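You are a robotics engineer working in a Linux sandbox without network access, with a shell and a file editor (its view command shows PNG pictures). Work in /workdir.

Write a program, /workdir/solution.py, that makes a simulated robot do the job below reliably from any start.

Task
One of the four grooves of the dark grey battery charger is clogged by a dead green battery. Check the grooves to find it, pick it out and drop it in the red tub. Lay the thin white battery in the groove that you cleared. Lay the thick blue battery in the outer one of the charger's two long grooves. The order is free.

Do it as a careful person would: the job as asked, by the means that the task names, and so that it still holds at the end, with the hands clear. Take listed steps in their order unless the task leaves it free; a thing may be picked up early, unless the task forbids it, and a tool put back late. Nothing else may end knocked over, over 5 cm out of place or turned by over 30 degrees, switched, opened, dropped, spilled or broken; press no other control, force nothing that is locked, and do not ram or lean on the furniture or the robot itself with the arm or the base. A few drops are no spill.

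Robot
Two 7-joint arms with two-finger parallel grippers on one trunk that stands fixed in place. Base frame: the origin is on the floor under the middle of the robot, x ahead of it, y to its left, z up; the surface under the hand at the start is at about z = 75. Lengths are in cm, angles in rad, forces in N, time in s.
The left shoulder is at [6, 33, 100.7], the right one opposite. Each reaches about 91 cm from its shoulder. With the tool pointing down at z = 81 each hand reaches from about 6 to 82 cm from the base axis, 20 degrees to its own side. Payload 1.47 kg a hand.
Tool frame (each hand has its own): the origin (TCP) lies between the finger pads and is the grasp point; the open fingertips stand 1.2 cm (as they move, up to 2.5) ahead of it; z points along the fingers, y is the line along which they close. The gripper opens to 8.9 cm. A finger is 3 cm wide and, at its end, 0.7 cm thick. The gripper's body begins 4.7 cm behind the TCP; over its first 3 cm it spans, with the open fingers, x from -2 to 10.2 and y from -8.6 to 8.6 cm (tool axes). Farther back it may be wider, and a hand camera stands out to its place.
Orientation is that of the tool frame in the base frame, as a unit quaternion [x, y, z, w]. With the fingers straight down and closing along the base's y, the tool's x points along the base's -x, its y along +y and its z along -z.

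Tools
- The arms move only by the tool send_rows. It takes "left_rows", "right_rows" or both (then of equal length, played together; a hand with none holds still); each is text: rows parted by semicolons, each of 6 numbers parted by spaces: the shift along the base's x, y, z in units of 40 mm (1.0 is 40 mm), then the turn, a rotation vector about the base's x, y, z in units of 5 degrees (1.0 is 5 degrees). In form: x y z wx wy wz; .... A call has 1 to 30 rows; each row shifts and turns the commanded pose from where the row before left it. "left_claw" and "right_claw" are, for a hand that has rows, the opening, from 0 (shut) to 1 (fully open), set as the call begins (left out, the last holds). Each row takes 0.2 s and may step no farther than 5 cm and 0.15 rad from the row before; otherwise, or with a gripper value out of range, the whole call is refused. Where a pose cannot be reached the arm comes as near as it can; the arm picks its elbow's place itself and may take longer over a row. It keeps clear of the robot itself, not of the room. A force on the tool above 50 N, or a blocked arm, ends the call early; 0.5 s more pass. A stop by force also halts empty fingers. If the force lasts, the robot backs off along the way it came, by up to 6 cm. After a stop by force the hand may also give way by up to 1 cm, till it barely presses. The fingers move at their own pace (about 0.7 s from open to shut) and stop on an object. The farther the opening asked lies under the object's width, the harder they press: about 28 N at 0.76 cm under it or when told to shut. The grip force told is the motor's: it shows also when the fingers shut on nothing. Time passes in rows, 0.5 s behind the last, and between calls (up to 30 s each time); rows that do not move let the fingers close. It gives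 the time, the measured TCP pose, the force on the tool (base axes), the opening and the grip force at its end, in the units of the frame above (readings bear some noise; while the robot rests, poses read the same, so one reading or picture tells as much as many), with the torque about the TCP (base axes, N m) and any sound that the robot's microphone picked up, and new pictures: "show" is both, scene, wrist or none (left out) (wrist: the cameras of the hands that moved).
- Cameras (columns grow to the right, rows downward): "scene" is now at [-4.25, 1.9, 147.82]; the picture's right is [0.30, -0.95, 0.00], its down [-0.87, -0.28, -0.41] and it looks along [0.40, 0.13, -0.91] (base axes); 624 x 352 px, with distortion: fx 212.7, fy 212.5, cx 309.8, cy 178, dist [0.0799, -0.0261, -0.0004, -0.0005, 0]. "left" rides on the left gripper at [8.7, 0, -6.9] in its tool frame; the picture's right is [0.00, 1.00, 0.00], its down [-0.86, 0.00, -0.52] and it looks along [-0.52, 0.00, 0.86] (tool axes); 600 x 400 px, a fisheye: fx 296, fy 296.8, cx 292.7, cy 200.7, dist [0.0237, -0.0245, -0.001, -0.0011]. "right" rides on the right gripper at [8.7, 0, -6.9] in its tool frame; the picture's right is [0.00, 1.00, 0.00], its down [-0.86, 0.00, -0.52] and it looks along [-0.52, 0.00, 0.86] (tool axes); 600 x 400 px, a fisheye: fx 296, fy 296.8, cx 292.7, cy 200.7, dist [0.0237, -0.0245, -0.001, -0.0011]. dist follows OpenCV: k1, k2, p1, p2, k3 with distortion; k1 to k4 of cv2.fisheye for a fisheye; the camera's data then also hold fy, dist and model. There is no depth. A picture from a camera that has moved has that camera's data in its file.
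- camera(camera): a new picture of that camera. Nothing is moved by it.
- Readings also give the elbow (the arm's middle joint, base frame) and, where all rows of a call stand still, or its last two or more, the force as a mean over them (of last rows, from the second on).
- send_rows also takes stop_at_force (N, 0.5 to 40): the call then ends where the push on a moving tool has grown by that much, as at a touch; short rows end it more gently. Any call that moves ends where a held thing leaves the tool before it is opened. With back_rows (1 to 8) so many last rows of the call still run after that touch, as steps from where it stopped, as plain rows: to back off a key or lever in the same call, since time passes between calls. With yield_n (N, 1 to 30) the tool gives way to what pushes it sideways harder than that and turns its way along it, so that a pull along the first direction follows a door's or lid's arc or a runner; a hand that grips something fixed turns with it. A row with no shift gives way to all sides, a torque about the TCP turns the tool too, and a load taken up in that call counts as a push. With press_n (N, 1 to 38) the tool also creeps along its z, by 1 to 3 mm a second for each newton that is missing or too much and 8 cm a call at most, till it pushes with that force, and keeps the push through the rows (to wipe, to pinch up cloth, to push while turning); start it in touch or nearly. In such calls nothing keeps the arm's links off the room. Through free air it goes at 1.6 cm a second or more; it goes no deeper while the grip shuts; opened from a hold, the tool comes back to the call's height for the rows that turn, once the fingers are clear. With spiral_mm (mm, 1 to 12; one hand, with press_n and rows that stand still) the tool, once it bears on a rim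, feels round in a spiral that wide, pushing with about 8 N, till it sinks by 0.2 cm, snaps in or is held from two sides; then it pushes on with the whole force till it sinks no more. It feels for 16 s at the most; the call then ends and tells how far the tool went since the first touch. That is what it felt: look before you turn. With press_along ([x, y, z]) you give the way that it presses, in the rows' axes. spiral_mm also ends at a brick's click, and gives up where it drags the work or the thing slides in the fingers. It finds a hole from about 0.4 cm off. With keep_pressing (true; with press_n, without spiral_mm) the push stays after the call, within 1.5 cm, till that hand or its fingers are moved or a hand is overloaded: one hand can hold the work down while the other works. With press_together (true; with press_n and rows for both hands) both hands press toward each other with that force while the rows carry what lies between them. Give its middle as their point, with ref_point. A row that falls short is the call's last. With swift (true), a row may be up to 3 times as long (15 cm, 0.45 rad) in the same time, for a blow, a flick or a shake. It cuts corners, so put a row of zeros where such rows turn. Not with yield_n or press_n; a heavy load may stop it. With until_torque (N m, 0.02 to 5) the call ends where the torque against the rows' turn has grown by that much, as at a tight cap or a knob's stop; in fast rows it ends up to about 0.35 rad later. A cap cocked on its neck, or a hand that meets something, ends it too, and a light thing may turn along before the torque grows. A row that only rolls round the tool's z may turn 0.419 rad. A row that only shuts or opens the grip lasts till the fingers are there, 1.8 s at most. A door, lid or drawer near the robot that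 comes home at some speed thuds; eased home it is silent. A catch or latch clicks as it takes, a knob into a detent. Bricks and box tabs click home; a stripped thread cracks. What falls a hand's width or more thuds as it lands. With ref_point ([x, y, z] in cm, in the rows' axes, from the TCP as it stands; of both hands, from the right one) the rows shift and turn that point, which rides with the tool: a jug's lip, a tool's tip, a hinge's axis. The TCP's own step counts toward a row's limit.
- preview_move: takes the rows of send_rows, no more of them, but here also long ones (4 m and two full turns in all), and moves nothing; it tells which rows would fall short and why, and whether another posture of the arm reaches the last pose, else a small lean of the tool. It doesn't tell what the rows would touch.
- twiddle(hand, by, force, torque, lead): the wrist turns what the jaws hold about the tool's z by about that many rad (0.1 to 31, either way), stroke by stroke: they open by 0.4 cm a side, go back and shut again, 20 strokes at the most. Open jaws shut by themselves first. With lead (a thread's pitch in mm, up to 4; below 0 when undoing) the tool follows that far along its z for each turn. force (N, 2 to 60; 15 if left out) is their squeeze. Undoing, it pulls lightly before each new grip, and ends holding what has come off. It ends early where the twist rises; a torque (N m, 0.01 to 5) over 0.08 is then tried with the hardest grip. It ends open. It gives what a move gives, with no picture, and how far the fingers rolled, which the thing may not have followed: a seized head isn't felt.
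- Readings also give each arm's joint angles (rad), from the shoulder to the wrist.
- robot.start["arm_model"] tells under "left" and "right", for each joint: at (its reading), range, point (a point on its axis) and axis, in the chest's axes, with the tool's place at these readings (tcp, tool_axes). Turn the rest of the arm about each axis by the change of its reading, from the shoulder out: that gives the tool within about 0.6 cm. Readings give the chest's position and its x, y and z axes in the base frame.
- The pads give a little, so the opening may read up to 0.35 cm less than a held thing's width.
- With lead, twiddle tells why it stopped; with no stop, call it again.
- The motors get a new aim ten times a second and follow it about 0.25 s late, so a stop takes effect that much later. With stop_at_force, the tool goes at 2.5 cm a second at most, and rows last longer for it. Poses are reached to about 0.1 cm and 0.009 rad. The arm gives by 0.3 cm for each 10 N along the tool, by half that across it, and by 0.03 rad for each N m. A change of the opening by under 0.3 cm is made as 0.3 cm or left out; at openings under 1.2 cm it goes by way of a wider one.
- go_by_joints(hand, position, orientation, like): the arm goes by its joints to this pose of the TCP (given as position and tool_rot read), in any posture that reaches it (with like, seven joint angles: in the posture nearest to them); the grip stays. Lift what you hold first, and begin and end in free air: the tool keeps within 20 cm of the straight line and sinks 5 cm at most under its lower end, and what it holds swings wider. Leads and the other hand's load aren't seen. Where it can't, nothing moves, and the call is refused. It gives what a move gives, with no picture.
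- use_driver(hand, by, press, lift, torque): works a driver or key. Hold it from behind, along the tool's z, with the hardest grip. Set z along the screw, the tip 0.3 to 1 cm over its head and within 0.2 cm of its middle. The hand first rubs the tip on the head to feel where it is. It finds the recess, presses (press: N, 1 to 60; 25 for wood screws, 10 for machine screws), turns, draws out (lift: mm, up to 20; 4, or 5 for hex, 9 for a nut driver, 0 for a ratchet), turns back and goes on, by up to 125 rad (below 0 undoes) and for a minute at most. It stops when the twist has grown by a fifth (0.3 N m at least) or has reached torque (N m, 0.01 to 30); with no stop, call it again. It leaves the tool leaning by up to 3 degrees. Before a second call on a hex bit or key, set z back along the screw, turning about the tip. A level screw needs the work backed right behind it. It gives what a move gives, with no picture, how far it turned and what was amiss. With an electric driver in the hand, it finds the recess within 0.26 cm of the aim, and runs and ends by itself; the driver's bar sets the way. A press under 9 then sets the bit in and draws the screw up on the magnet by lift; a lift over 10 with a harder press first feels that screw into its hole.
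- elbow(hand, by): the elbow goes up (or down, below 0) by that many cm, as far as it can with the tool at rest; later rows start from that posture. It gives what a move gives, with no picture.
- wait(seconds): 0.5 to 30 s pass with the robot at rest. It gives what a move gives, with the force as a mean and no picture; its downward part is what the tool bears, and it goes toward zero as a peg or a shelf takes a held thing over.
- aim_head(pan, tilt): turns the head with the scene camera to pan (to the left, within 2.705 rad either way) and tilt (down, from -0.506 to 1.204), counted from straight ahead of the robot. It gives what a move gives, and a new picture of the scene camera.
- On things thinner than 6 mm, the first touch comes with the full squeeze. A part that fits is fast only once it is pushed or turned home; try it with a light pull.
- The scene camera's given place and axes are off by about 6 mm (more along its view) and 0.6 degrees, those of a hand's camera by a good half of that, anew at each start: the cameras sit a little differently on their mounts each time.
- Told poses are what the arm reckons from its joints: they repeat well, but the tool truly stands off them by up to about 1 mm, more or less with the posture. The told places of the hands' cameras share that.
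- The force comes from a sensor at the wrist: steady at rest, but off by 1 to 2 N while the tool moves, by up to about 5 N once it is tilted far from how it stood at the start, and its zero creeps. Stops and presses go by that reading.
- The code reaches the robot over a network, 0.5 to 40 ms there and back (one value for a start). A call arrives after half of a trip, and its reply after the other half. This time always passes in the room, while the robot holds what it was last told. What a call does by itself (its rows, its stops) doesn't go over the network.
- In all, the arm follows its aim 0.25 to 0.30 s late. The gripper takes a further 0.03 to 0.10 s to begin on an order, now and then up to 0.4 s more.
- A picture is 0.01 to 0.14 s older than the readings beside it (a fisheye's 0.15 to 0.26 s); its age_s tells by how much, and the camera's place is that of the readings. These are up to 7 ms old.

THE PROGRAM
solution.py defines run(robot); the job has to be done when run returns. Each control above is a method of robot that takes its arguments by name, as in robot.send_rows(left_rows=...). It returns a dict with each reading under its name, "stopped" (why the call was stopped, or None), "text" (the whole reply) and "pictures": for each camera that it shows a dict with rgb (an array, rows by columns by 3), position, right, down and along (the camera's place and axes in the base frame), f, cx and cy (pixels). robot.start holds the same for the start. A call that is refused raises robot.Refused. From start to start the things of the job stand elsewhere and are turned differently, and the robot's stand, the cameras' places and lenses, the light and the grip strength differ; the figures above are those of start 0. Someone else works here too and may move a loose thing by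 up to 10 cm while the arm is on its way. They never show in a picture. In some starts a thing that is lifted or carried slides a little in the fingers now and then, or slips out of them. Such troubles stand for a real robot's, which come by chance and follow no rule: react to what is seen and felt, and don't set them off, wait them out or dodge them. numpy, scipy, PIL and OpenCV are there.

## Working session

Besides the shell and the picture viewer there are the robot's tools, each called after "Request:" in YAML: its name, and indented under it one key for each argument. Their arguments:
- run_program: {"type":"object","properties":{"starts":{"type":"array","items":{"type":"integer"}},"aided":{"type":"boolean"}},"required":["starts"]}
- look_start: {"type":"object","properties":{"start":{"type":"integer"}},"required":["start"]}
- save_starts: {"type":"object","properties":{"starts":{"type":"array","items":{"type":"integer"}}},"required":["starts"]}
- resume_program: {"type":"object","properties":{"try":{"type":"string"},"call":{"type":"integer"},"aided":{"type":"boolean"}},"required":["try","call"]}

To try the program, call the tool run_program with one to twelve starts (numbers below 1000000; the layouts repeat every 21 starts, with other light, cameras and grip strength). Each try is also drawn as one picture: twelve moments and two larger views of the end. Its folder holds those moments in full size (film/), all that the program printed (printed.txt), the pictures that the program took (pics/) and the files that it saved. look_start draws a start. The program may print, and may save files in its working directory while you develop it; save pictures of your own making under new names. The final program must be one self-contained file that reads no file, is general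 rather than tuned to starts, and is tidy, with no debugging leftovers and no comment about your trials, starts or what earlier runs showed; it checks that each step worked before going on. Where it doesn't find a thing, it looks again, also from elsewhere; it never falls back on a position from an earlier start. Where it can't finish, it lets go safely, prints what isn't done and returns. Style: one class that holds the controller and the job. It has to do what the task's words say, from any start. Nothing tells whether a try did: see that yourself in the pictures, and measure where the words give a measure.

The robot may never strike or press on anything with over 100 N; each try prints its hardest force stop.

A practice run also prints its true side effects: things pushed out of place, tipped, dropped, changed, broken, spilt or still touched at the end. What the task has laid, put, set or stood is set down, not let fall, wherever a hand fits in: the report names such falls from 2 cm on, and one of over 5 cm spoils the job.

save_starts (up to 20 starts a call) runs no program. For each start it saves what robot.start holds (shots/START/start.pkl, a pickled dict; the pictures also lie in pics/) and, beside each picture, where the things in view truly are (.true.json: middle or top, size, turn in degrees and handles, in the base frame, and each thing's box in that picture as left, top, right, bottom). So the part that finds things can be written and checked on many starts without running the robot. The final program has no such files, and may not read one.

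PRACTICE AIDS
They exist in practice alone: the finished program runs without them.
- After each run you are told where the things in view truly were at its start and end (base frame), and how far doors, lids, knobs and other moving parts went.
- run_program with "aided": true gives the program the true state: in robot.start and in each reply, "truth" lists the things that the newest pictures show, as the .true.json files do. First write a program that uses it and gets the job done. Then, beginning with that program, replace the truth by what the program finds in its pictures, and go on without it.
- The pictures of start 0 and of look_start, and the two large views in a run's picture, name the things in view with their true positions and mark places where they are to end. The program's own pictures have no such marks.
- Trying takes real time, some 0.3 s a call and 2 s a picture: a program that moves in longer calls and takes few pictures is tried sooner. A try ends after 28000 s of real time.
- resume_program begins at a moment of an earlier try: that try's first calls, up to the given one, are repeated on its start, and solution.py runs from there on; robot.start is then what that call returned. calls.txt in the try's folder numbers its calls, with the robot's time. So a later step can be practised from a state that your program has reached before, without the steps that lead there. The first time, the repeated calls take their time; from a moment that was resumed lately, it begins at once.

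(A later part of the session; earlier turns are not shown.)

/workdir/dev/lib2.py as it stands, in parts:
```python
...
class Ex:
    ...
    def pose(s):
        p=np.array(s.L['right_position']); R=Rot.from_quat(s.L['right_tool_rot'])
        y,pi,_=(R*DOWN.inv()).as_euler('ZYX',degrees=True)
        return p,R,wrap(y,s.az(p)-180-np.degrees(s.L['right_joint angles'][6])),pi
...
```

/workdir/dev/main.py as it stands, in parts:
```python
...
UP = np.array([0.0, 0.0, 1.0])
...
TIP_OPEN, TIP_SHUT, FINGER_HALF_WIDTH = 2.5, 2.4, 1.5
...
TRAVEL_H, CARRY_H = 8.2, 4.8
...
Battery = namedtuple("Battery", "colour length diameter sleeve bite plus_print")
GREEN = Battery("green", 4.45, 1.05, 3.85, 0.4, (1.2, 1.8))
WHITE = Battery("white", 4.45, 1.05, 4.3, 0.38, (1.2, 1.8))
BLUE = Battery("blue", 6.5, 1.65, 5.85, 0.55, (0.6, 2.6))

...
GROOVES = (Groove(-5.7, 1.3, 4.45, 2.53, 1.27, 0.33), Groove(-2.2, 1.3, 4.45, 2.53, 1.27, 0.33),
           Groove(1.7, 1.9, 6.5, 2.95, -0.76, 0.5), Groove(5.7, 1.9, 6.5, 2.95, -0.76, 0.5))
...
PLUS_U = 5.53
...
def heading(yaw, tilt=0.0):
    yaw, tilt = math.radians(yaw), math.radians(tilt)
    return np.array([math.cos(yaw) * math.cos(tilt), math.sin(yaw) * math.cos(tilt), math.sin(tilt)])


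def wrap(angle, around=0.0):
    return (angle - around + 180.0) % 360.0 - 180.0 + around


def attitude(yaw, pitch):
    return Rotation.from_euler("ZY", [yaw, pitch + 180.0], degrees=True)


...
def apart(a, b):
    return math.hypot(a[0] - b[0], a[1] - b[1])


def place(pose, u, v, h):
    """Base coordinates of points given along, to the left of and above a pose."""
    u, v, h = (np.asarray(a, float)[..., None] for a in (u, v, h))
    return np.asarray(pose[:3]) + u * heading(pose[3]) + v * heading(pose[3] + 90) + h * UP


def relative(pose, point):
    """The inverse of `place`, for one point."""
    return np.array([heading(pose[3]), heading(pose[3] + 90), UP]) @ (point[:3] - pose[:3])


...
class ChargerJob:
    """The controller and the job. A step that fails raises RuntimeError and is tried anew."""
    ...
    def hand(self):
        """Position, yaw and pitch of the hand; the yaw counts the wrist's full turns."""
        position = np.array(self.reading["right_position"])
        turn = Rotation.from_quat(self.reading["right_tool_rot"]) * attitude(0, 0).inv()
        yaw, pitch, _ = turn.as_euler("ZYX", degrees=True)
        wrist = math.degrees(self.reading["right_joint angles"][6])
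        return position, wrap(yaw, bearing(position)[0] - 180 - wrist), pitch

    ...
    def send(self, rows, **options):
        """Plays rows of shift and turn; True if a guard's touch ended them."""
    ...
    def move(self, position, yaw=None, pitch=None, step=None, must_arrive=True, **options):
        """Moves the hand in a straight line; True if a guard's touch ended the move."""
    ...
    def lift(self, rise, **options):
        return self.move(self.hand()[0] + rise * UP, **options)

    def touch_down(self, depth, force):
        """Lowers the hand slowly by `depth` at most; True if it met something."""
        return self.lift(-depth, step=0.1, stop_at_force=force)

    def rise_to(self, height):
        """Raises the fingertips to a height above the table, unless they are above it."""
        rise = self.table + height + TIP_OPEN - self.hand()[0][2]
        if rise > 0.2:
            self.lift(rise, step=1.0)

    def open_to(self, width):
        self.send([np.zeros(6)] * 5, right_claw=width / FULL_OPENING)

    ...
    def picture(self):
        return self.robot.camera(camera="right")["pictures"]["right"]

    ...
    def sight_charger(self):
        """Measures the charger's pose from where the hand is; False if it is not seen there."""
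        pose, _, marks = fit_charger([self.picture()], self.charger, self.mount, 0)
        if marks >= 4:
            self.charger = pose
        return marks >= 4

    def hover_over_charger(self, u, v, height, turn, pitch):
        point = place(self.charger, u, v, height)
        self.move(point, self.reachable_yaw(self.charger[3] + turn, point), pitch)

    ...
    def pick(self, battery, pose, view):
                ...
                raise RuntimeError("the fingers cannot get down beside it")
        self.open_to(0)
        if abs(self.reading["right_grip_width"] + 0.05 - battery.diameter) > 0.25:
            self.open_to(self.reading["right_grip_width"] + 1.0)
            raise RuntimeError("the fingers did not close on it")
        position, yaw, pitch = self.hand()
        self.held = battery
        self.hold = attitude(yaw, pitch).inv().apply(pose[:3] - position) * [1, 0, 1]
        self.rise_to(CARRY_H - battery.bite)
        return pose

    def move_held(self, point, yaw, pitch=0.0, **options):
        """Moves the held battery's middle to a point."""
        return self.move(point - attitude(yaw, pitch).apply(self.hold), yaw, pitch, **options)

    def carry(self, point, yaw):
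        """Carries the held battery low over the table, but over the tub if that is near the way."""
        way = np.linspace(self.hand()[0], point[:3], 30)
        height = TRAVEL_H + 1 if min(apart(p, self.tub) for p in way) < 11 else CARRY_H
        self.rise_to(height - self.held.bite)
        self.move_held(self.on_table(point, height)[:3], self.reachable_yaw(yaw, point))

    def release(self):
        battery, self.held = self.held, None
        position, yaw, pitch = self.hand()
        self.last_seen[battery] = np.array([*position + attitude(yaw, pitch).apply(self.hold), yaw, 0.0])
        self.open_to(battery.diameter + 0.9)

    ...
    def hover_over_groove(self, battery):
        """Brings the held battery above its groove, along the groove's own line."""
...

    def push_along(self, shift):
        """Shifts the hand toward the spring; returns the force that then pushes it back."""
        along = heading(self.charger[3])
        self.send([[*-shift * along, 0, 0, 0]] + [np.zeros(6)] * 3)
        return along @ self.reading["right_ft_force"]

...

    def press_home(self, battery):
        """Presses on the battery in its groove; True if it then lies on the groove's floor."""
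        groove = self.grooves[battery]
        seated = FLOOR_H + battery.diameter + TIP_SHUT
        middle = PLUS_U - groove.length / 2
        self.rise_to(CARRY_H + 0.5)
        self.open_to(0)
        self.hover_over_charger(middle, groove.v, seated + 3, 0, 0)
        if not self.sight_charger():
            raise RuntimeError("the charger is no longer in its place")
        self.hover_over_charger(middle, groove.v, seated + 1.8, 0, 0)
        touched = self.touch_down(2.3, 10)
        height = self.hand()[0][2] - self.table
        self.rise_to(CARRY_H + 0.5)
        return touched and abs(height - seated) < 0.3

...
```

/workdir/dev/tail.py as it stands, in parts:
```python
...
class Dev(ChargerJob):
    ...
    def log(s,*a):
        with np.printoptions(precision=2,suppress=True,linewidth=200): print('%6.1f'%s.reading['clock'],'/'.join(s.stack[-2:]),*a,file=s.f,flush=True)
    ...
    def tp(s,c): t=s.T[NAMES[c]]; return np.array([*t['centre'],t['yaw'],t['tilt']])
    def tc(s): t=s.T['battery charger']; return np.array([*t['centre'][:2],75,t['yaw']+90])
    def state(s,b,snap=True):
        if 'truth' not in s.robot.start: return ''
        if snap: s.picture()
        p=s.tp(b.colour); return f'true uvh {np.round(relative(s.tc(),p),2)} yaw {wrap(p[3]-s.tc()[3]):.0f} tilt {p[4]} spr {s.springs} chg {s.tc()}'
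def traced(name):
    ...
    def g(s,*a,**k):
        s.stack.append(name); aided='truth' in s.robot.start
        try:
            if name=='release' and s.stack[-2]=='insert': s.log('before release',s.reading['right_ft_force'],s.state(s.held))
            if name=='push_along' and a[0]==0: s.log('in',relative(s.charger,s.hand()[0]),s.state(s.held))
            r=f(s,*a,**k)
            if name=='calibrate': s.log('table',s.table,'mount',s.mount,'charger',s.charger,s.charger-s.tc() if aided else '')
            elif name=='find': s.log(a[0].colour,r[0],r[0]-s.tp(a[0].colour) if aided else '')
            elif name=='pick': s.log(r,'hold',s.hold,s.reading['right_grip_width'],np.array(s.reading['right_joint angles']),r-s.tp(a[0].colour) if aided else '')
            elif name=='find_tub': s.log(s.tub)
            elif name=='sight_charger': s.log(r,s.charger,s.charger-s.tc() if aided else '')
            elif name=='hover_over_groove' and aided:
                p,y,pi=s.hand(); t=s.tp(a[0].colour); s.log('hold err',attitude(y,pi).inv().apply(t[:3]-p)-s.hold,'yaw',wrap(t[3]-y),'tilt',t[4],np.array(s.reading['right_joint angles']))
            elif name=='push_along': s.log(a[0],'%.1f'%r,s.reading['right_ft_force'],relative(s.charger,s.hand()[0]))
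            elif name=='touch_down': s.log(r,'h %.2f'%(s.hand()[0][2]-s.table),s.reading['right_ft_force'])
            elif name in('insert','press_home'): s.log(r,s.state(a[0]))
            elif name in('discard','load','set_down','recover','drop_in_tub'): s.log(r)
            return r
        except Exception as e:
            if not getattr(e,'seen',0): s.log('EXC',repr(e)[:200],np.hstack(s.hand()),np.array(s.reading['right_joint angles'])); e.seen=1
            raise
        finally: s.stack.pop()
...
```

```bash
cd /workdir && grep -E " (156\.1|435\.5|128\.2|398\.4) " runs/008_start0/calls.txt; cat > dev/exp2.py <<'EOF'

def run(robot):
    s=Dev(robot); s.picture(); s.table=75.01; s.charger=s.tc(); b=BLUE if s.reading['clock']>400 else WHITE
    g=GROOVES[3] if b==BLUE else GROOVES[0]
    def rep(tag): s.picture(); p=s.tp(b.colour); s.log(tag,relative(s.charger,s.hand()[0]),s.reading['right_ft_force'],s.reading['right_torque'],s.state(b,False))
    rep('start'); s.open_to(0)
    p=relative(s.charger,s.tp(b.colour)); u=p[0]+b.length/2-2.3
    s.hover_over_charger(u,p[1],8,0,0); s.touch_down(3,4); rep('touch')
    for F in (8,14,20):
        s.send([np.zeros(6)]*4,press_n=F); rep('pressed %d'%F)
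        for k in range(3):
            s.send([[*-0.04*heading(s.charger[3]),0,0,0]]*5+[np.zeros(6)]*2,press_n=F); rep('drag')
        if s.tp(b.colour)[2]<77.9-(0.4 if b==WHITE else 0): break
    s.lift(2); rep('end')
EOF
cat dev/main.py dev/tail.py dev/exp2.py > solution.py
```

```text
61 128.2 s send_rows
62 128.2 s camera
83 156.1 s send_rows
84 156.1 s camera
228 398.4 s send_rows
257 435.5 s send_rows
258 435.5 s camera
```

Request:
resume_program:
  try: "008_start0"
  call: 257
  aided: true

```text
start 0: the program ran to its end; ended at 465 s after 33 calls; force stops 0; side effects: none; picture: runs/010_start0/film.png
truly, at the start (base frame, cm): alkaline AAA battery middle [60.0, -12.0, 78.1], turned 2.0 degrees; tub for used batteries top [26.8, 35.6, 75.2], turned 158.0 degrees; rechargeable AAA battery middle [39.5, -19.1, 75.5], turned 112.0 degrees; charger's right small bay top [59.9, -11.7, 76.8], turned -93.0 degrees; lithium battery middle [32.0, 2.1, 75.8], turned -119.0 degrees; charger's left big bay top [59.5, -0.2, 76.8], turned -93.0 degrees; battery spring middle [54.9, 10.6, 77.7], slid to -0.0 (shut 0.0, open 0.3); battery tester middle [56.0, 8.8, 76.7], turned -86.0 degrees; battery spring middle [56.1, -4.1, 77.7], slid to -0.0 (shut 0.0, open 0.3); battery charger middle [57.0, -5.8, 76.7], turned -93.0 degrees; tray for rechargeables middle [60.0, -25.0, 75.7], turned -94.0 degrees; tub for used batteries middle [26.8, 35.6, 78.5], turned 158.0 degrees; eraser middle [71.0, 9.5, 75.6], turned -65.0 degrees; tray for lithium batteries middle [70.5, -24.0, 75.9], turned -87.0 degrees
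truly, at the end (base frame, cm): alkaline AAA battery middle [27.0, 36.4, 75.7], turned -108.0 degrees; tub for used batteries top [26.8, 35.6, 75.2], turned 158.0 degrees; rechargeable AAA battery middle [59.4, -11.3, 77.3], turned -3.0 degrees; charger's right small bay top [59.3, -11.5, 76.8], turned -93.0 degrees; lithium battery middle [59.1, 0.1, 78.1], turned -4.0 degrees; charger's left big bay top [59.0, 0.0, 76.8], turned -93.0 degrees; battery spring middle [55.6, 0.2, 77.7], slid to 0.15 (shut 0.0, open 0.3); battery spring middle [55.5, -3.8, 77.7], slid to -0.0 (shut 0.0, open 0.3); battery spring middle [57.2, 6.8, 77.4], slid to -0.0 (shut 0.0, open 0.3); battery charger middle [56.4, -5.6, 76.7], turned -93.0 degrees; battery spring middle [57.4, -7.8, 77.4], slid to -0.0 (shut 0.0, open 0.3); battery tester middle [56.0, 8.8, 76.7], turned -86.0 degrees; battery spring middle [54.9, 10.6, 77.7], slid to -0.0 (shut 0.0, open 0.3); battery spring middle [57.0, -11.3, 77.4], slid to 0.19 (shut 0.0, open 0.3); eraser middle [71.0, 9.5, 75.6], turned -65.0 degrees; battery charger cord middle [76.1, -4.0, 75.8]
truly, parts that move: battery spring slides from 0 (shut) to 3 (open) mm: -0 at the start, -0 to 1.9 on the way, 1.9 at the end
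```

Request:
resume_program:
  try: "008_start0"
  call: 83
  aided: true

```text
start 0: the program ran to its end; ended at 188 s after 33 calls; force stops 0; side effects: none; picture: runs/011_start0/film.png
truly, at the start (base frame, cm): alkaline AAA battery middle [60.0, -12.0, 78.1], turned 2.0 degrees; tub for used batteries top [26.8, 35.6, 75.2], turned 158.0 degrees; rechargeable AAA battery middle [39.5, -19.1, 75.5], turned 112.0 degrees; charger's right small bay top [59.9, -11.7, 76.8], turned -93.0 degrees; lithium battery middle [32.0, 2.1, 75.8], turned -119.0 degrees; charger's left big bay top [59.5, -0.2, 76.8], turned -93.0 degrees; battery spring middle [54.9, 10.6, 77.7], slid to -0.0 (shut 0.0, open 0.3); battery tester middle [56.0, 8.8, 76.7], turned -86.0 degrees; battery spring middle [56.1, -4.1, 77.7], slid to -0.0 (shut 0.0, open 0.3); battery charger middle [57.0, -5.8, 76.7], turned -93.0 degrees; tray for rechargeables middle [60.0, -25.0, 75.7], turned -94.0 degrees; tub for used batteries middle [26.8, 35.6, 78.5], turned 158.0 degrees; eraser middle [71.0, 9.5, 75.6], turned -65.0 degrees; tray for lithium batteries middle [70.5, -24.0, 75.9], turned -87.0 degrees
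truly, at the end (base frame, cm): alkaline AAA battery middle [27.0, 36.4, 75.7], turned -108.0 degrees; tub for used batteries top [26.8, 35.6, 75.2], turned 158.0 degrees; rechargeable AAA battery middle [59.4, -11.6, 77.9], turned -8.0 degrees; charger's right small bay top [59.7, -11.7, 76.8], turned -94.0 degrees; lithium battery middle [32.0, 2.1, 75.8], turned -119.0 degrees; charger's left big bay top [59.4, -0.2, 76.8], turned -94.0 degrees; battery spring middle [57.5, -11.5, 77.4], slid to -0.0 (shut 0.0, open 0.3); battery spring middle [57.7, -8.1, 77.4], slid to -0.0 (shut 0.0, open 0.3); battery charger middle [56.8, -5.8, 76.7], turned -94.0 degrees; battery spring middle [55.9, -4.0, 77.7], slid to -0.0 (shut 0.0, open 0.3); battery spring middle [56.2, 0.0, 77.7], slid to -0.0 (shut 0.0, open 0.3); tray for rechargeables middle [60.0, -25.0, 75.7], turned -94.0 degrees; tray for lithium batteries middle [70.5, -24.0, 75.9], turned -87.0 degrees; battery spring middle [57.2, 6.8, 77.4], slid to -0.0 (shut 0.0, open 0.3); battery charger cord middle [76.3, -4.0, 75.8]; battery tester middle [56.0, 8.8, 76.7], turned -86.0 degrees
truly, parts that move: battery spring slides from 0 (shut) to 3 (open) mm: -0 at the start, -0 to 3.2 on the way, -0 at the end
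```

```bash
cd /workdir && cut -c1-200 runs/010*/log.txt runs/011*/log.txt
```

```text
 435.5  start [2.35 5.8  7.83] [-0.4, 0.5, 0.2] [-0.08, -0.06, -0.03] true uvh [2.6  5.74 3.4 ] yaw -1 tilt 15.0 spr [0.19] chg [56.4 -5.6 75.  -3. ]
 441.4 touch_down True h 7.34 [-0.1, 0.2, 1.3]
 441.4  touch [3.56 5.71 7.35] [-0.1, 0.2, 1.3] [-0.04, -0.01, -0.01] true uvh [2.6  5.74 3.4 ] yaw -1 tilt 15.0 spr [0.19] chg [56.4 -5.6 75.  -3. ]
 442.7  pressed 8 [3.56 5.79 7.3 ] [-1.2, 0.1, 7.2] [-0.06, -0.08, -0.01] true uvh [2.6  5.74 3.4 ] yaw -1 tilt 16.0 spr [0.19] chg [56.4 -5.6 75.  -3. ]
 444.7  drag [3.54 5.81 7.29] [-0.3, -0.3, 8.3] [-0.06, -0.11, -0.02] true uvh [2.6  5.84 3.4 ] yaw -1 tilt 16.0 spr [0.19] chg [56.4 -5.6 75.  -3. ]
 446.7  drag [3.43 5.77 7.26] [1.0, 0.0, 7.6] [-0.04, -0.15, 0.0] true uvh [2.5  5.74 3.4 ] yaw -1 tilt 15.0 spr [0.19] chg [56.4 -5.6 75.  -3. ]
 448.6  drag [3.18 5.77 7.19] [-0.5, -0.4, 7.9] [-0.06, -0.15, -0.01] true uvh [2.5  5.74 3.4 ] yaw -1 tilt 15.0 spr [0.19] chg [56.4 -5.6 75.  -3. ]
 450.0  pressed 14 [3.18 5.82 7.16] [-1.7, -0.5, 13.8] [-0.1, -0.22, -0.03] true uvh [2.5  5.84 3.4 ] yaw 0 tilt 15.0 spr [0.19] chg [56.4 -5.6 75.  -3. ]
 452.0  drag [3.1  5.81 7.14] [1.9, 0.2, 12.0] [-0.08, -0.26, -0.01] true uvh [2.5  5.84 3.4 ] yaw 0 tilt 15.0 spr [0.19] chg [56.4 -5.6 75.  -3. ]
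 453.9  drag [2.99 5.8  7.11] [1.9, 0.0, 13.0] [-0.07, -0.27, -0.01] true uvh [2.5  5.84 3.4 ] yaw 0 tilt 15.0 spr [0.02, 0.19] chg [56.4 -5.6 75.  -3. ]
 455.9  drag [2.82 5.82 7.08] [2.3, -0.1, 13.3] [-0.05, -0.26, -0.02] true uvh [2.4  5.83 3.4 ] yaw 0 tilt 15.0 spr [0.05, 0.19] chg [56.4 -5.6 75.  -3. ]
 457.3  pressed 20 [2.81 5.86 7.07] [-1.7, -2.7, 20.3] [-0.16, -0.27, -0.04] true uvh [2.4  5.83 3.4 ] yaw 0 tilt 16.0 spr [0.04, 0.19] chg [56.4 -5.6 75.  -3. ]
 459.2  drag [2.8  5.85 7.06] [2.1, -1.1, 20.0] [-0.09, -0.35, -0.03] true uvh [2.4  5.83 3.4 ] yaw 0 tilt 16.0 spr [0.04, 0.19] chg [56.4 -5.6 75.  -3. ]
 461.2  drag [2.6  5.82 7.01] [2.6, -1.2, 20.2] [-0.08, -0.4, -0.04] true uvh [2.4  5.83 3.4 ] yaw 0 tilt 16.0 spr [0.05, 0.19] chg [56.4 -5.6 75.  -3. ]
 463.2  drag [2.46 5.83 6.98] [2.9, -0.9, 21.0] [-0.08, -0.39, -0.04] true uvh [2.4  5.83 3.4 ] yaw 0 tilt 16.0 spr [0.06, 0.19] chg [56.4 -5.6 75.  -3. ]
 465.5  end [2.49 5.84 9.06] [0.0, 0.3, 0.4] [-0.04, -0.01, -0.02] true uvh [2.4  5.83 3.1 ] yaw -1 tilt 9.0 spr [0.15, 0.19] chg [56.4 -5.6 75.  -3. ]
 156.1  start [ 3.23 -5.49  7.78] [0.0, -0.1, 0.5] [0.03, 0.01, -0.01] true uvh [ 3.3  -5.58  2.8 ] yaw -2 tilt 14.0 spr [] chg [56.9 -5.8 75.  -4. ]
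 164.2 touch_down True h 6.10 [0.8, 0.2, 0.8]
 164.2  touch [ 3.31 -5.51  6.11] [0.8, 0.2, 0.8] [-0.03, 0.03, -0.01] true uvh [ 3.29 -5.48  2.8 ] yaw -2 tilt 15.0 spr [] chg [56.9 -5.8 75.  -4. ]
 165.6  pressed 8 [ 3.33 -5.46  6.06] [-0.5, 0.0, 7.6] [0.0, 0.16, -0.01] true uvh [ 3.29 -5.48  2.8 ] yaw -2 tilt 15.0 spr [] chg [56.9 -5.8 75.  -4. ]
 167.6  drag [ 3.26 -5.45  6.07] [1.9, -0.2, 7.7] [-0.01, 0.15, -0.01] true uvh [ 3.29 -5.48  2.8 ] yaw -2 tilt 15.0 spr [0.09] chg [56.9 -5.8 75.  -4. ]
 169.5  drag [ 3.09 -5.47  6.08] [2.6, 0.0, 8.6] [-0.02, 0.07, -0.02] true uvh [ 3.09 -5.5   2.8 ] yaw -2 tilt 15.0 spr [0.24] chg [56.9 -5.8 75.  -4. ]
 171.5  drag [ 2.98 -5.47  6.07] [3.3, -0.2, 7.8] [0.0, 0.07, -0.02] true uvh [ 2.99 -5.5   2.8 ] yaw -2 tilt 14.0 spr [0.32] chg [56.9 -5.8 75.  -4. ]
 172.8  pressed 14 [ 3.03 -5.42  6.04] [2.7, -0.7, 13.9] [0.01, 0.19, -0.01] true uvh [ 2.99 -5.5   2.8 ] yaw -3 tilt 15.0 spr [0.26] chg [56.9 -5.8 75.  -4. ]
 174.8  drag [ 2.96 -5.42  6.05] [4.3, -0.9, 13.3] [0.05, 0.1, -0.03] true uvh [ 2.99 -5.5   2.8 ] yaw -3 tilt 15.0 spr [0.32] chg [56.9 -5.8 75.  -4. ]
 176.8  drag [ 2.93 -5.49  6.07] [6.6, -1.2, 14.3] [0.03, 0.11, -0.02] true uvh [ 2.99 -5.5   2.8 ] yaw -3 tilt 14.0 spr [0.32] chg [56.9 -5.8 75.  -4. ]
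 178.7  drag [ 2.89 -5.54  6.09] [10.7, 0.3, 13.9] [0.1, -0.05, -0.05] true uvh [ 2.89 -5.51  2.8 ] yaw -4 tilt 14.0 spr [0.32] chg [56.9 -5.8 75.  -4. ]
 180.1  pressed 20 [ 2.89 -5.52  6.08] [8.1, -1.4, 21.0] [0.06, 0.16, -0.04] true uvh [ 2.89 -5.51  2.8 ] yaw -4 tilt 14.0 spr [0.32] chg [56.9 -5.8 75.  -4. ]
 182.0  drag [ 2.87 -5.52  6.09] [10.0, -1.5, 20.1] [0.03, 0.08, -0.03] true uvh [ 2.89 -5.51  2.8 ] yaw -4 tilt 14.0 spr [0.32] chg [56.9 -5.8 75.  -4. ]
 184.0  drag [ 2.84 -5.56  6.1 ] [12.5, -0.6, 20.2] [0.07, -0.01, -0.05] true uvh [ 2.89 -5.51  2.8 ] yaw -4 tilt 14.0 spr [0.32] chg [56.9 -5.8 75.  -4. ]
 186.0  drag [ 2.47 -5.53  6.17] [10.2, -0.5, 20.6] [0.01, 0.07, -0.04] true uvh [ 2.59 -5.53  2.9 ] yaw -4 tilt 15.0 spr [0.32] chg [56.8 -5.8 75.  -4. ]
 188.3  end [ 2.52 -5.5   8.18] [0.0, -0.2, 0.0] [0.03, -0.01, -0.02] true uvh [ 3.  -5.6  2.9] yaw -4 tilt 15.0 spr [] chg [56.8 -5.8 75.  -4. ]
```

```bash
cd /workdir && cat > dev/exp3.py <<'EOF'

def run(robot):
    s=Dev(robot); s.table=75.01; s.mount=np.array([0.27,0.38,0.24,0.04,-0.17,-0.04]); s.picture(); s.charger=s.tc(); b=BLUE if s.reading['clock']>300 else WHITE
    g=GROOVES[3] if b==BLUE else GROOVES[0]; s.held=b; s.hold=np.array([-0.2,0,1.94]) if b==BLUE else np.array([0.05,0,2.15])
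    home=s.hand()[0]; ChargerJob.sight_charger(s); top=3.42 if b==BLUE else 2.84
    for side in (1,-1):
      for depth in (0.05,0.15,0.3,0.5,0.7,0.9):
        s.move(home,s.charger[3],0); ChargerJob.sight_charger(s); yaw=s.charger[3]; pitch=side*(8 if depth<0.6 else 16)
        corner=s.hold+[-side*b.length/2,0,b.diameter/2]
        u0=5.25 if side>0 else g.spring+0.3
        def at(u,h,**k): return s.move(place(s.charger,u,g.v,h)-attitude(yaw,pitch).apply(corner),yaw,pitch,**k)
        at(u0,top+1.5); at(u0,top+0.4)
        if at(u0,top-depth,step=0.1,stop_at_force=3): s.log('touched'); s.lift(0.1)
        f0=ChargerJob.push_along(s,0); tr=[]
        for k in range(16):
            f=ChargerJob.push_along(s,-side*0.06)-f0
            p,y,pi=s.hand(); c=relative(s.charger,p+attitude(y,pi).apply(corner))
            if abs(f)>0.7: break
        s.picture(); s.log('side',side,'depth',depth,'pitch',pitch,'corner',c,'F',s.reading['right_mean force'],'%.1f'%f,s.state(b,False))
        ChargerJob.push_along(s,side*0.25); s.lift(2)
EOF
cat dev/main.py dev/tail.py dev/exp3.py > solution.py
```

```text
(no output)
```

Request:
resume_program:
  try: "008_start0"
  call: 228
  aided: true

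```text
start 0: the program ran to its end; ended at 644 s after 196 calls; force stops 0; side effects: cell is still touched; picture: runs/012_start0/film.png
truly, at the start (base frame, cm): alkaline AAA battery middle [60.0, -12.0, 78.1], turned 2.0 degrees; tub for used batteries top [26.8, 35.6, 75.2], turned 158.0 degrees; rechargeable AAA battery middle [39.5, -19.1, 75.5], turned 112.0 degrees; charger's right small bay top [59.9, -11.7, 76.8], turned -93.0 degrees; lithium battery middle [32.0, 2.1, 75.8], turned -119.0 degrees; charger's left big bay top [59.5, -0.2, 76.8], turned -93.0 degrees; battery spring middle [54.9, 10.6, 77.7], slid to -0.0 (shut 0.0, open 0.3); battery tester middle [56.0, 8.8, 76.7], turned -86.0 degrees; battery spring middle [56.1, -4.1, 77.7], slid to -0.0 (shut 0.0, open 0.3); battery charger middle [57.0, -5.8, 76.7], turned -93.0 degrees; tray for rechargeables middle [60.0, -25.0, 75.7], turned -94.0 degrees; tub for used batteries middle [26.8, 35.6, 78.5], turned 158.0 degrees; eraser middle [71.0, 9.5, 75.6], turned -65.0 degrees; tray for lithium batteries middle [70.5, -24.0, 75.9], turned -87.0 degrees
truly, at the end (base frame, cm): alkaline AAA battery middle [27.0, 36.4, 75.7], turned -108.0 degrees; tub for used batteries top [26.8, 35.6, 75.2], turned 158.0 degrees; rechargeable AAA battery middle [59.5, -11.4, 77.3], turned -5.0 degrees; charger's right small bay top [59.4, -11.5, 76.8], turned -95.0 degrees; lithium battery middle [59.6, 0.1, 81.1], turned -5.0 degrees; charger's left big bay top [59.4, 0.0, 76.8], turned -95.0 degrees; battery spring middle [56.2, 0.2, 77.7], slid to -0.0 (shut 0.0, open 0.3); battery spring middle [55.9, -3.7, 77.7], slid to -0.0 (shut 0.0, open 0.3); battery spring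 middle [57.2, 6.8, 77.4], slid to -0.0 (shut 0.0, open 0.3); battery charger middle [56.7, -5.5, 76.7], turned -95.0 degrees; battery spring middle [57.6, -7.8, 77.4], slid to -0.0 (shut 0.0, open 0.3); battery tester middle [56.0, 8.8, 76.7], turned -86.0 degrees; battery spring middle [54.9, 10.6, 77.7], slid to -0.0 (shut 0.0, open 0.3); battery spring middle [57.1, -11.3, 77.4], slid to 0.19 (shut 0.0, open 0.3); eraser middle [71.0, 9.5, 75.6], turned -65.0 degrees; battery charger cord middle [76.2, -4.0, 75.8]
truly, parts that move: battery spring slides from 0 (shut) to 3 (open) mm: -0 at the start, -0 to 1.9 on the way, 1.9 at the end
```

Request:
resume_program:
  try: "008_start0"
  call: 61
  aided: true

```text
start 0: the program ran to its end; ended at 366 s after 191 calls; force stops 0; side effects: nimh is still touched; picture: runs/013_start0/film.png
truly, at the start (base frame, cm): alkaline AAA battery middle [60.0, -12.0, 78.1], turned 2.0 degrees; tub for used batteries top [26.8, 35.6, 75.2], turned 158.0 degrees; rechargeable AAA battery middle [39.5, -19.1, 75.5], turned 112.0 degrees; charger's right small bay top [59.9, -11.7, 76.8], turned -93.0 degrees; lithium battery middle [32.0, 2.1, 75.8], turned -119.0 degrees; charger's left big bay top [59.5, -0.2, 76.8], turned -93.0 degrees; battery spring middle [54.9, 10.6, 77.7], slid to -0.0 (shut 0.0, open 0.3); battery tester middle [56.0, 8.8, 76.7], turned -86.0 degrees; battery spring middle [56.1, -4.1, 77.7], slid to -0.0 (shut 0.0, open 0.3); battery charger middle [57.0, -5.8, 76.7], turned -93.0 degrees; tray for rechargeables middle [60.0, -25.0, 75.7], turned -94.0 degrees; tub for used batteries middle [26.8, 35.6, 78.5], turned 158.0 degrees; eraser middle [71.0, 9.5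, 75.6], turned -65.0 degrees; tray for lithium batteries middle [70.5, -24.0, 75.9], turned -87.0 degrees
truly, at the end (base frame, cm): alkaline AAA battery middle [27.0, 36.4, 75.7], turned -108.0 degrees; tub for used batteries top [26.8, 35.6, 75.2], turned 158.0 degrees; rechargeable AAA battery middle [60.5, -11.6, 80.1], turned -3.0 degrees; charger's right small bay top [59.9, -11.7, 76.8], turned -93.0 degrees; lithium battery middle [32.0, 2.1, 75.8], turned -119.0 degrees; charger's left big bay top [59.5, -0.3, 76.8], turned -93.0 degrees; battery spring middle [57.8, -11.6, 77.4], slid to -0.0 (shut 0.0, open 0.3); battery spring middle [57.9, -8.1, 77.4], slid to -0.0 (shut 0.0, open 0.3); battery charger middle [57.0, -5.9, 76.7], turned -93.0 degrees; battery spring middle [56.1, -4.1, 77.7], slid to -0.0 (shut 0.0, open 0.3); battery spring middle [56.3, -0.1, 77.7], slid to -0.0 (shut 0.0, open 0.3); tray for rechargeables middle [60.0, -25.0, 75.7], turned -94.0 degrees; tray for lithium batteries middle [70.5, -24.0, 75.9], turned -87.0 degrees; battery spring middle [57.2, 6.8, 77.4], slid to -0.0 (shut 0.0, open 0.3); battery charger cord middle [76.4, -3.9, 75.8]; battery tester middle [56.0, 8.8, 76.7], turned -86.0 degrees
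truly, parts that move: battery spring slides from 0 (shut) to 3 (open) mm: -0 at the start, -0 to 0.5 on the way, -0 at the end
```

```bash
cd /workdir && cut -c1-200 runs/012*/log.txt runs/013*/log.txt
```

```text
 416.9  side 1 depth 0.05 pitch 8 corner [5.7  5.74 3.39] F [-1.76, 0.76, 0.53] -1.6 true uvh [2.6  5.85 4.6 ] yaw 0 tilt 8.0 spr [0.19] chg [56.7 -5.6 75.  -5. ]
 436.4  side 1 depth 0.15 pitch 8 corner [5.67 5.76 3.31] F [-0.92, 0.8, 0.33] -1.1 true uvh [2.61 5.75 4.5 ] yaw 0 tilt 8.0 spr [0.19] chg [56.7 -5.6 75.  -5. ]
 453.4  side 1 depth 0.3 pitch 8 corner [5.6  5.66 3.16] F [-0.92, 0.73, 0.22] -0.9 true uvh [2.51 5.74 4.4 ] yaw 0 tilt 8.0 spr [0.19] chg [56.8 -5.6 75.  -5. ]
 469.7  side 1 depth 0.5 pitch 8 corner [5.44 5.66 2.81] F [-0.73, 0.83, -0.11] -0.9 true uvh [2.3  5.87 4.  ] yaw 0 tilt 7.0 spr [0.19] chg [56.8 -5.6 75.  -6. ]
 485.2  side 1 depth 0.7 pitch 16 corner [5.39 5.72 2.74] F [-1.29, 0.74, -0.22] -1.3 true uvh [2.4  5.88 4.4 ] yaw 1 tilt 16.0 spr [0.19] chg [56.8 -5.6 75.  -6. ]
 498.7  side 1 depth 0.9 pitch 16 corner [5.3  5.83 2.52] F [-1.93, -0.38, 1.1] -2.1 true uvh [2.39 5.98 4.1 ] yaw 0 tilt 16.0 spr [0.19] chg [56.8 -5.6 75.  -6. ]
 523.6  side -1 depth 0.05 pitch -8 corner [-1.06  5.78  3.32] F [1.58, 0.81, 1.19] 1.7 true uvh [2.1  5.85 4.6 ] yaw 0 tilt 8.0 spr [0.19] chg [56.8 -5.5 75.  -6. ]
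 548.5  side -1 depth 0.15 pitch -8 corner [-1.    5.65  3.25] F [1.16, 1.02, 0.72] 1.6 true uvh [2.12 5.65 4.5 ] yaw 0 tilt 8.0 spr [0.19] chg [56.8 -5.5 75.  -6. ]
 573.9  side -1 depth 0.3 pitch -8 corner [-1.02  5.74  3.15] F [1.56, 0.09, 1.42] 1.7 true uvh [2.21 5.71 4.4 ] yaw -1 tilt 8.0 spr [0.19] chg [56.8 -5.5 75.  -5. ]
 596.7  side -1 depth 0.5 pitch -8 corner [-0.92  5.72  2.94] F [1.24, 0.52, 0.8] 1.6 true uvh [2.31 5.72 4.2 ] yaw -1 tilt 8.0 spr [0.19] chg [56.8 -5.5 75.  -5. ]
 617.4  side -1 depth 0.7 pitch -16 corner [-0.86  5.79  2.76] F [0.77, 0.32, 0.83] 0.9 true uvh [2.1  5.81 4.4 ] yaw 0 tilt 16.0 spr [0.19] chg [56.8 -5.5 75.  -5. ]
 641.6  side -1 depth 0.9 pitch -16 corner [-0.83  5.73  2.44] F [2.01, -0.26, 1.58] 2.2 true uvh [2.2  5.81 4.1 ] yaw 0 tilt 17.0 spr [0.19] chg [56.7 -5.5 75.  -5. ]
 157.3  side 1 depth 0.05 pitch 8 corner [ 6.23 -5.64  2.82] F [0.14, 0.46, -0.45] -0.2 true uvh [ 4.1  -5.59  3.7 ] yaw 0 tilt 9.0 spr [] chg [57.  -5.8 75.  -3. ]
 176.8  side 1 depth 0.15 pitch 8 corner [ 5.63 -5.63  2.78] F [-1.42, -0.19, 1.03] -1.8 true uvh [ 3.59 -5.52  3.6 ] yaw 0 tilt 8.0 spr [] chg [57.  -5.8 75.  -3. ]
 192.8  side 1 depth 0.3 pitch 8 corner [ 5.51 -5.69  2.5 ] F [-0.46, 0.29, 0.18] -0.8 true uvh [ 3.39 -5.53  3.4 ] yaw 0 tilt 9.0 spr [] chg [57.  -5.8 75.  -3. ]
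 210.2  side 1 depth 0.5 pitch 8 corner [ 5.47 -5.67  2.3 ] F [-0.82, 0.71, 0.42] -1.7 true uvh [ 3.39 -5.53  3.1 ] yaw 0 tilt 9.0 spr [] chg [57.  -5.8 75.  -3. ]
 224.2  side 1 depth 0.7 pitch 16 corner [ 5.3  -5.67  2.16] F [-0.6, -0.86, 0.63] -1.5 true uvh [ 3.39 -5.53  3.3 ] yaw 0 tilt 16.0 spr [] chg [57.  -5.8 75.  -3. ]
 234.4  touched
 239.6  side 1 depth 0.9 pitch 16 corner [ 5.38 -5.66  2.28] F [-1.31, 0.59, -0.27] -1.6 true uvh [ 3.49 -5.52  3.4 ] yaw 0 tilt 16.0 spr [] chg [57.  -5.8 75.  -3. ]
 271.3  side -1 depth 0.05 pitch -8 corner [ 0.64 -5.69  2.82] F [0.08, 0.18, 0.35] -0.2 true uvh [ 2.89 -5.56  3.7 ] yaw 0 tilt 8.0 spr [] chg [57.  -5.8 75.  -3. ]
 293.5  side -1 depth 0.15 pitch -8 corner [ 1.13 -5.82  2.65] F [0.69, -0.1, 1.09] 1.1 true uvh [ 3.3  -5.73  3.5 ] yaw 0 tilt 8.0 spr [] chg [57.  -5.8 75.  -3. ]
 314.5  side -1 depth 0.3 pitch -8 corner [ 1.11 -5.81  2.55] F [1.23, 0.31, 0.85] 1.3 true uvh [ 3.3  -5.73  3.4 ] yaw 0 tilt 8.0 spr [0.05] chg [57.  -5.8 75.  -3. ]
 334.7  side -1 depth 0.5 pitch -8 corner [ 1.23 -5.7   2.28] F [0.42, 0.08, 0.45] 0.9 true uvh [ 3.5  -5.62  3.1 ] yaw 0 tilt 8.0 spr [] chg [57.  -5.8 75.  -3. ]
 350.1  side -1 depth 0.7 pitch -16 corner [ 1.37 -5.71  2.18] F [0.85, 0.25, 0.76] 1.0 true uvh [ 3.4  -5.63  3.3 ] yaw 0 tilt 15.0 spr [0.01] chg [57.  -5.8 75.  -3. ]
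 363.5  side -1 depth 0.9 pitch -16 corner [ 1.58 -5.73  2.11] F [2.37, 0.63, 2.73] 2.5 true uvh [ 3.7  -5.61  3.3 ] yaw 0 tilt 16.0 spr [] chg [57.  -5.8 75.  -3. ]
```

```bash
cd /workdir && python3 - <<'EOF'
s=open('dev/main.py').read()
a=s.index("    def push_along(self, shift):"); b=s.index("    def press_home(self, battery):")
s=s[:a]+'''    def slide(self, shift, force):
        """Slides the hand along the grooves as it presses down; returns the fingertips' height."""
        row = [*shift / 3 * heading(self.charger[3]), 0, 0, 0]
        self.send([row] * 3 + [np.zeros(6)] * 2, press_n=force)
        return self.hand()[0][2] - TIP_OPEN - self.table

    def insert(self, battery):
        """Sets the battery on the spring plate and slides it along until both ends sink in."""
        groove = self.grooves[battery]
        self.hover_over_groove(battery)
        yaw = wrap(self.charger[3], self.hand()[1])
        point = place(self.charger, PLUS_U - groove.length / 2 - 0.3, groove.v,
                      groove.rim + battery.diameter / 2 + 1.3)
        self.move_held(point + 0.3 * UP, yaw, 2.0, step=0.5)
        self.move_held(point, yaw, 2.0)
        if not self.touch_down(1.9, 2.5):
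            raise RuntimeError("the groove is not where it was seen")
        for _ in range(10):
            if self.slide(0.07, 4) < groove.rim + 0.2:
                break
        if self.slide(0, 8) > groove.rim + 0.3:
            raise RuntimeError("it did not sink into the groove")
        self.release()
        self.rise_to(CARRY_H + 0.5)

'''+s[b:]
s=s.replace('WHITE = Battery("white", 4.45, 1.05, 4.3, 0.38,','WHITE = Battery("white", 4.45, 1.05, 4.3, 0.3,').replace('BLUE = Battery("blue", 6.5, 1.65, 5.85, 0.55,','BLUE = Battery("blue", 6.5, 1.65, 5.85, 0.45,')
s=s.replace("""        self.rise_to(CARRY_H - battery.bite)
        return pose
""","""        self.rise_to(max(CARRY_H, pose[2] - self.table + 2.5) - battery.bite)
        return pose
""")
s=s.replace("""        height = TRAVEL_H + 1 if min(apart(p, self.tub) for p in way) < 11 else CARRY_H
""","""        height = TRAVEL_H + 1 if min(apart(p, self.tub) for p in way) < 11 else CARRY_H
        if apart(way[0], self.charger) < 10:
            height = max(height, CARRY_H + 1)
""")
open('dev/main.py','w').write(s)
s=open('dev/tail.py').read()
s=s.replace("            if name=='push_along' and a[0]==0: s.log('in',relative(s.charger,s.hand()[0]),s.state(s.held))\n","")
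s=s.replace("elif name=='push_along': s.log(a[0],'%.1f'%r,s.reading['right_ft_force'],relative(s.charger,s.hand()[0]))","elif name=='slide': s.log(a[0],'%.2f'%(r-s.grooves[s.held].rim),s.reading['right_ft_force'],'Ty',s.reading['right_torque'][1],relative(s.charger,s.hand()[0]))")
s=s.replace("push_along","slide")
open('dev/tail.py','w').write(s)
EOF
cat dev/main.py dev/tail.py > solution.py
```

```text
(no output)
```

Request:
run_program:
  starts: [0,4]
  aided: true

```text
start 0: the program ran to its end; ended at 799 s after 383 calls; force stops 0; side effects: none; picture: runs/014_start0/film.png
truly, at the start (base frame, cm): alkaline AAA battery middle [60.0, -12.0, 78.1], turned 2.0 degrees; tub for used batteries top [26.8, 35.6, 75.2], turned 158.0 degrees; rechargeable AAA battery middle [39.5, -19.1, 75.5], turned 112.0 degrees; charger's right small bay top [59.9, -11.7, 76.8], turned -93.0 degrees; lithium battery middle [32.0, 2.1, 75.8], turned -119.0 degrees; charger's left big bay top [59.5, -0.2, 76.8], turned -93.0 degrees; battery spring middle [54.9, 10.6, 77.7], slid to -0.0 (shut 0.0, open 0.3); battery tester middle [56.0, 8.8, 76.7], turned -86.0 degrees; battery spring middle [56.1, -4.1, 77.7], slid to -0.0 (shut 0.0, open 0.3); battery charger middle [57.0, -5.8, 76.7], turned -93.0 degrees; tray for rechargeables middle [60.0, -25.0, 75.7], turned -94.0 degrees; tub for used batteries middle [26.8, 35.6, 78.5], turned 158.0 degrees; eraser middle [71.0, 9.5, 75.6], turned -65.0 degrees; tray for lithium batteries middle [70.5, -24.0, 75.9], turned -87.0 degrees
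truly, at the end (base frame, cm): alkaline AAA battery middle [27.0, 35.5, 75.7], turned -105.0 degrees; tub for used batteries top [26.8, 35.6, 75.2], turned 158.0 degrees; rechargeable AAA battery middle [60.2, -11.3, 77.3], turned -4.0 degrees; charger's right small bay top [60.1, -11.2, 76.8], turned -94.0 degrees; lithium battery middle [60.0, 0.3, 77.6], turned -4.0 degrees; charger's left big bay top [59.9, 0.2, 76.8], turned -94.0 degrees; battery spring middle [57.8, -11.1, 77.4], slid to 0.19 (shut 0.0, open 0.3); battery spring middle [58.2, -7.6, 77.4], slid to -0.0 (shut 0.0, open 0.3); tray for rechargeables middle [60.0, -25.0, 75.7], turned -94.0 degrees; battery spring middle [56.4, -3.5, 77.7], slid to -0.0 (shut 0.0, open 0.3); battery charger middle [57.3, -5.3, 76.7], turned -94.0 degrees; battery spring middle [56.5, 0.5, 77.7], slid to 0.19 (shut 0.0, open 0.3); tray for lithium batteries middle [70.5, -24.0, 75.9], turned -87.0 degrees; battery spring middle [57.2, 6.8, 77.4], slid to -0.0 (shut 0.0, open 0.3); battery spring middle [54.9, 10.6, 77.7], slid to -0.0 (shut 0.0, open 0.3); battery tester middle [56.0, 8.8, 76.7], turned -86.0 degrees
truly, parts that move: battery spring slides from 0 (shut) to 3 (open) mm: -0 at the start, -0 to 2 on the way, -0 at the end; battery cover slides from 0 (shut) to 54 (open) mm: 0 at the start, 0 to 0 on the way, 0 at the end
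White battery: the arm cannot reach its place.
White battery: the fingers did not close on it.
White battery: the fingers did not close on it.
White battery: the fingers did not close on it.
White battery: the fingers did not close on it.
White battery: the fingers did not close on it.
White battery: the fingers did not close on it.
White battery: the fingers did not close on it.
White battery: the fingers did not close on it.
White battery: the fingers did not close on it.
Not done: the white battery is not in its groove.
Blue battery: the arm cannot reach its place.
Blue battery: the fingers did not close on it.
Blue battery: the fingers did not close on it.
Blue battery: the fingers did not close on it.
Blue battery: the fingers did not close on it.
Blue battery: the fingers did not close on it.
Blue battery: the fingers did not close on it.
Blue battery: the fingers did not close on it.
Blue battery: the fingers did not close on it.
Blue battery: the fingers did not close on it.
Not done: the blue battery is not in its groove.
t 799.0 pics 85

start 4: the program ran to its end; ended at 799 s after 373 calls; force stops 0; side effects: none; picture: runs/014_start4/film.png
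truly, at the start (base frame, cm): alkaline AAA battery middle [60.0, -22.0, 78.1], turned 2.0 degrees; tub for used batteries top [27.7, -7.8, 75.2], turned 39.0 degrees; rechargeable AAA battery middle [49.7, -30.6, 75.5], turned 74.0 degrees; charger's right small bay top [59.9, -21.7, 76.8], turned -93.0 degrees; lithium battery middle [46.4, -10.6, 75.8], turned -98.0 degrees; charger's left big bay top [59.5, -10.2, 76.8], turned -93.0 degrees; tray for rechargeables middle [60.0, -35.0, 75.7], turned -94.0 degrees; battery spring middle [54.9, 0.6, 77.7], slid to -0.0 (shut 0.0, open 0.3); battery tester middle [56.0, -1.2, 76.7], turned -86.0 degrees; battery spring middle [56.3, -10.1, 77.7], slid to -0.0 (shut 0.0, open 0.3); battery spring middle [56.1, -14.1, 77.7], slid to -0.0 (shut 0.0, open 0.3); battery charger middle [57.0, -15.8, 76.7], turned -93.0 degrees; tray for lithium batteries middle [70.5, -34.0, 75.9], turned -87.0 degrees; tub for used batteries middle [27.7, -7.8, 78.5], turned 39.0 degrees; eraser middle [71.0, -0.5, 75.6], turned -65.0 degrees
truly, at the end (base frame, cm): alkaline AAA battery middle [27.6, -7.8, 75.7], turned -131.0 degrees; tub for used batteries top [27.7, -7.8, 75.2], turned 39.0 degrees; rechargeable AAA battery middle [60.3, -21.7, 77.3], turned -4.0 degrees; charger's right small bay top [60.2, -21.8, 76.8], turned -94.0 degrees; lithium battery middle [60.0, -10.4, 77.6], turned -4.0 degrees; charger's left big bay top [59.9, -10.4, 76.8], turned -94.0 degrees; battery spring middle [56.5, -14.2, 77.7], slid to -0.0 (shut 0.0, open 0.3); battery spring middle [56.6, -10.2, 77.7], slid to 0.19 (shut 0.0, open 0.3); battery charger middle [57.3, -15.9, 76.7], turned -94.0 degrees; tub for used batteries middle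 [27.7, -7.8, 78.5], turned 39.0 degrees; battery spring middle [57.2, -3.2, 77.4], slid to -0.0 (shut 0.0, open 0.3); battery spring middle [54.9, 0.6, 77.7], slid to -0.0 (shut 0.0, open 0.3); battery tester middle [56.0, -1.2, 76.7], turned -86.0 degrees; tray for rechargeables middle [60.0, -35.0, 75.7], turned -94.0 degrees; gold remote middle [33.5, 78.3, 75.9], turned -28.0 degrees; tray for lithium batteries middle [70.5, -34.0, 75.9], turned -87.0 degrees
truly, parts that move: battery spring slides from 0 (shut) to 3 (open) mm: -0 at the start, -0 to 2.1 on the way, -0 at the end
White battery: the arm cannot reach its place.
White battery: the fingers did not close on it.
White battery: the fingers did not close on it.
White battery: the fingers did not close on it.
White battery: the fingers did not close on it.
White battery: the fingers did not close on it.
White battery: the fingers did not close on it.
White battery: the fingers did not close on it.
White battery: the fingers did not close on it.
White battery: the fingers did not close on it.
Not done: the white battery is not in its groove.
Blue battery: the arm cannot reach its place.
Blue battery: the fingers did not close on it.
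Blue battery: the fingers did not close on it.
Blue battery: the fingers did not close on it.
Blue battery: the fingers did not close on it.
Blue battery: the fingers did not close on it.
Blue battery: the fingers did not close on it.
Blue battery: the fingers did not close on it.
Blue battery: the fingers did not close on it.
Blue battery: the fingers did not close on it.
Not done: the blue battery is not in its groove.
t 799.0 pics 82
```

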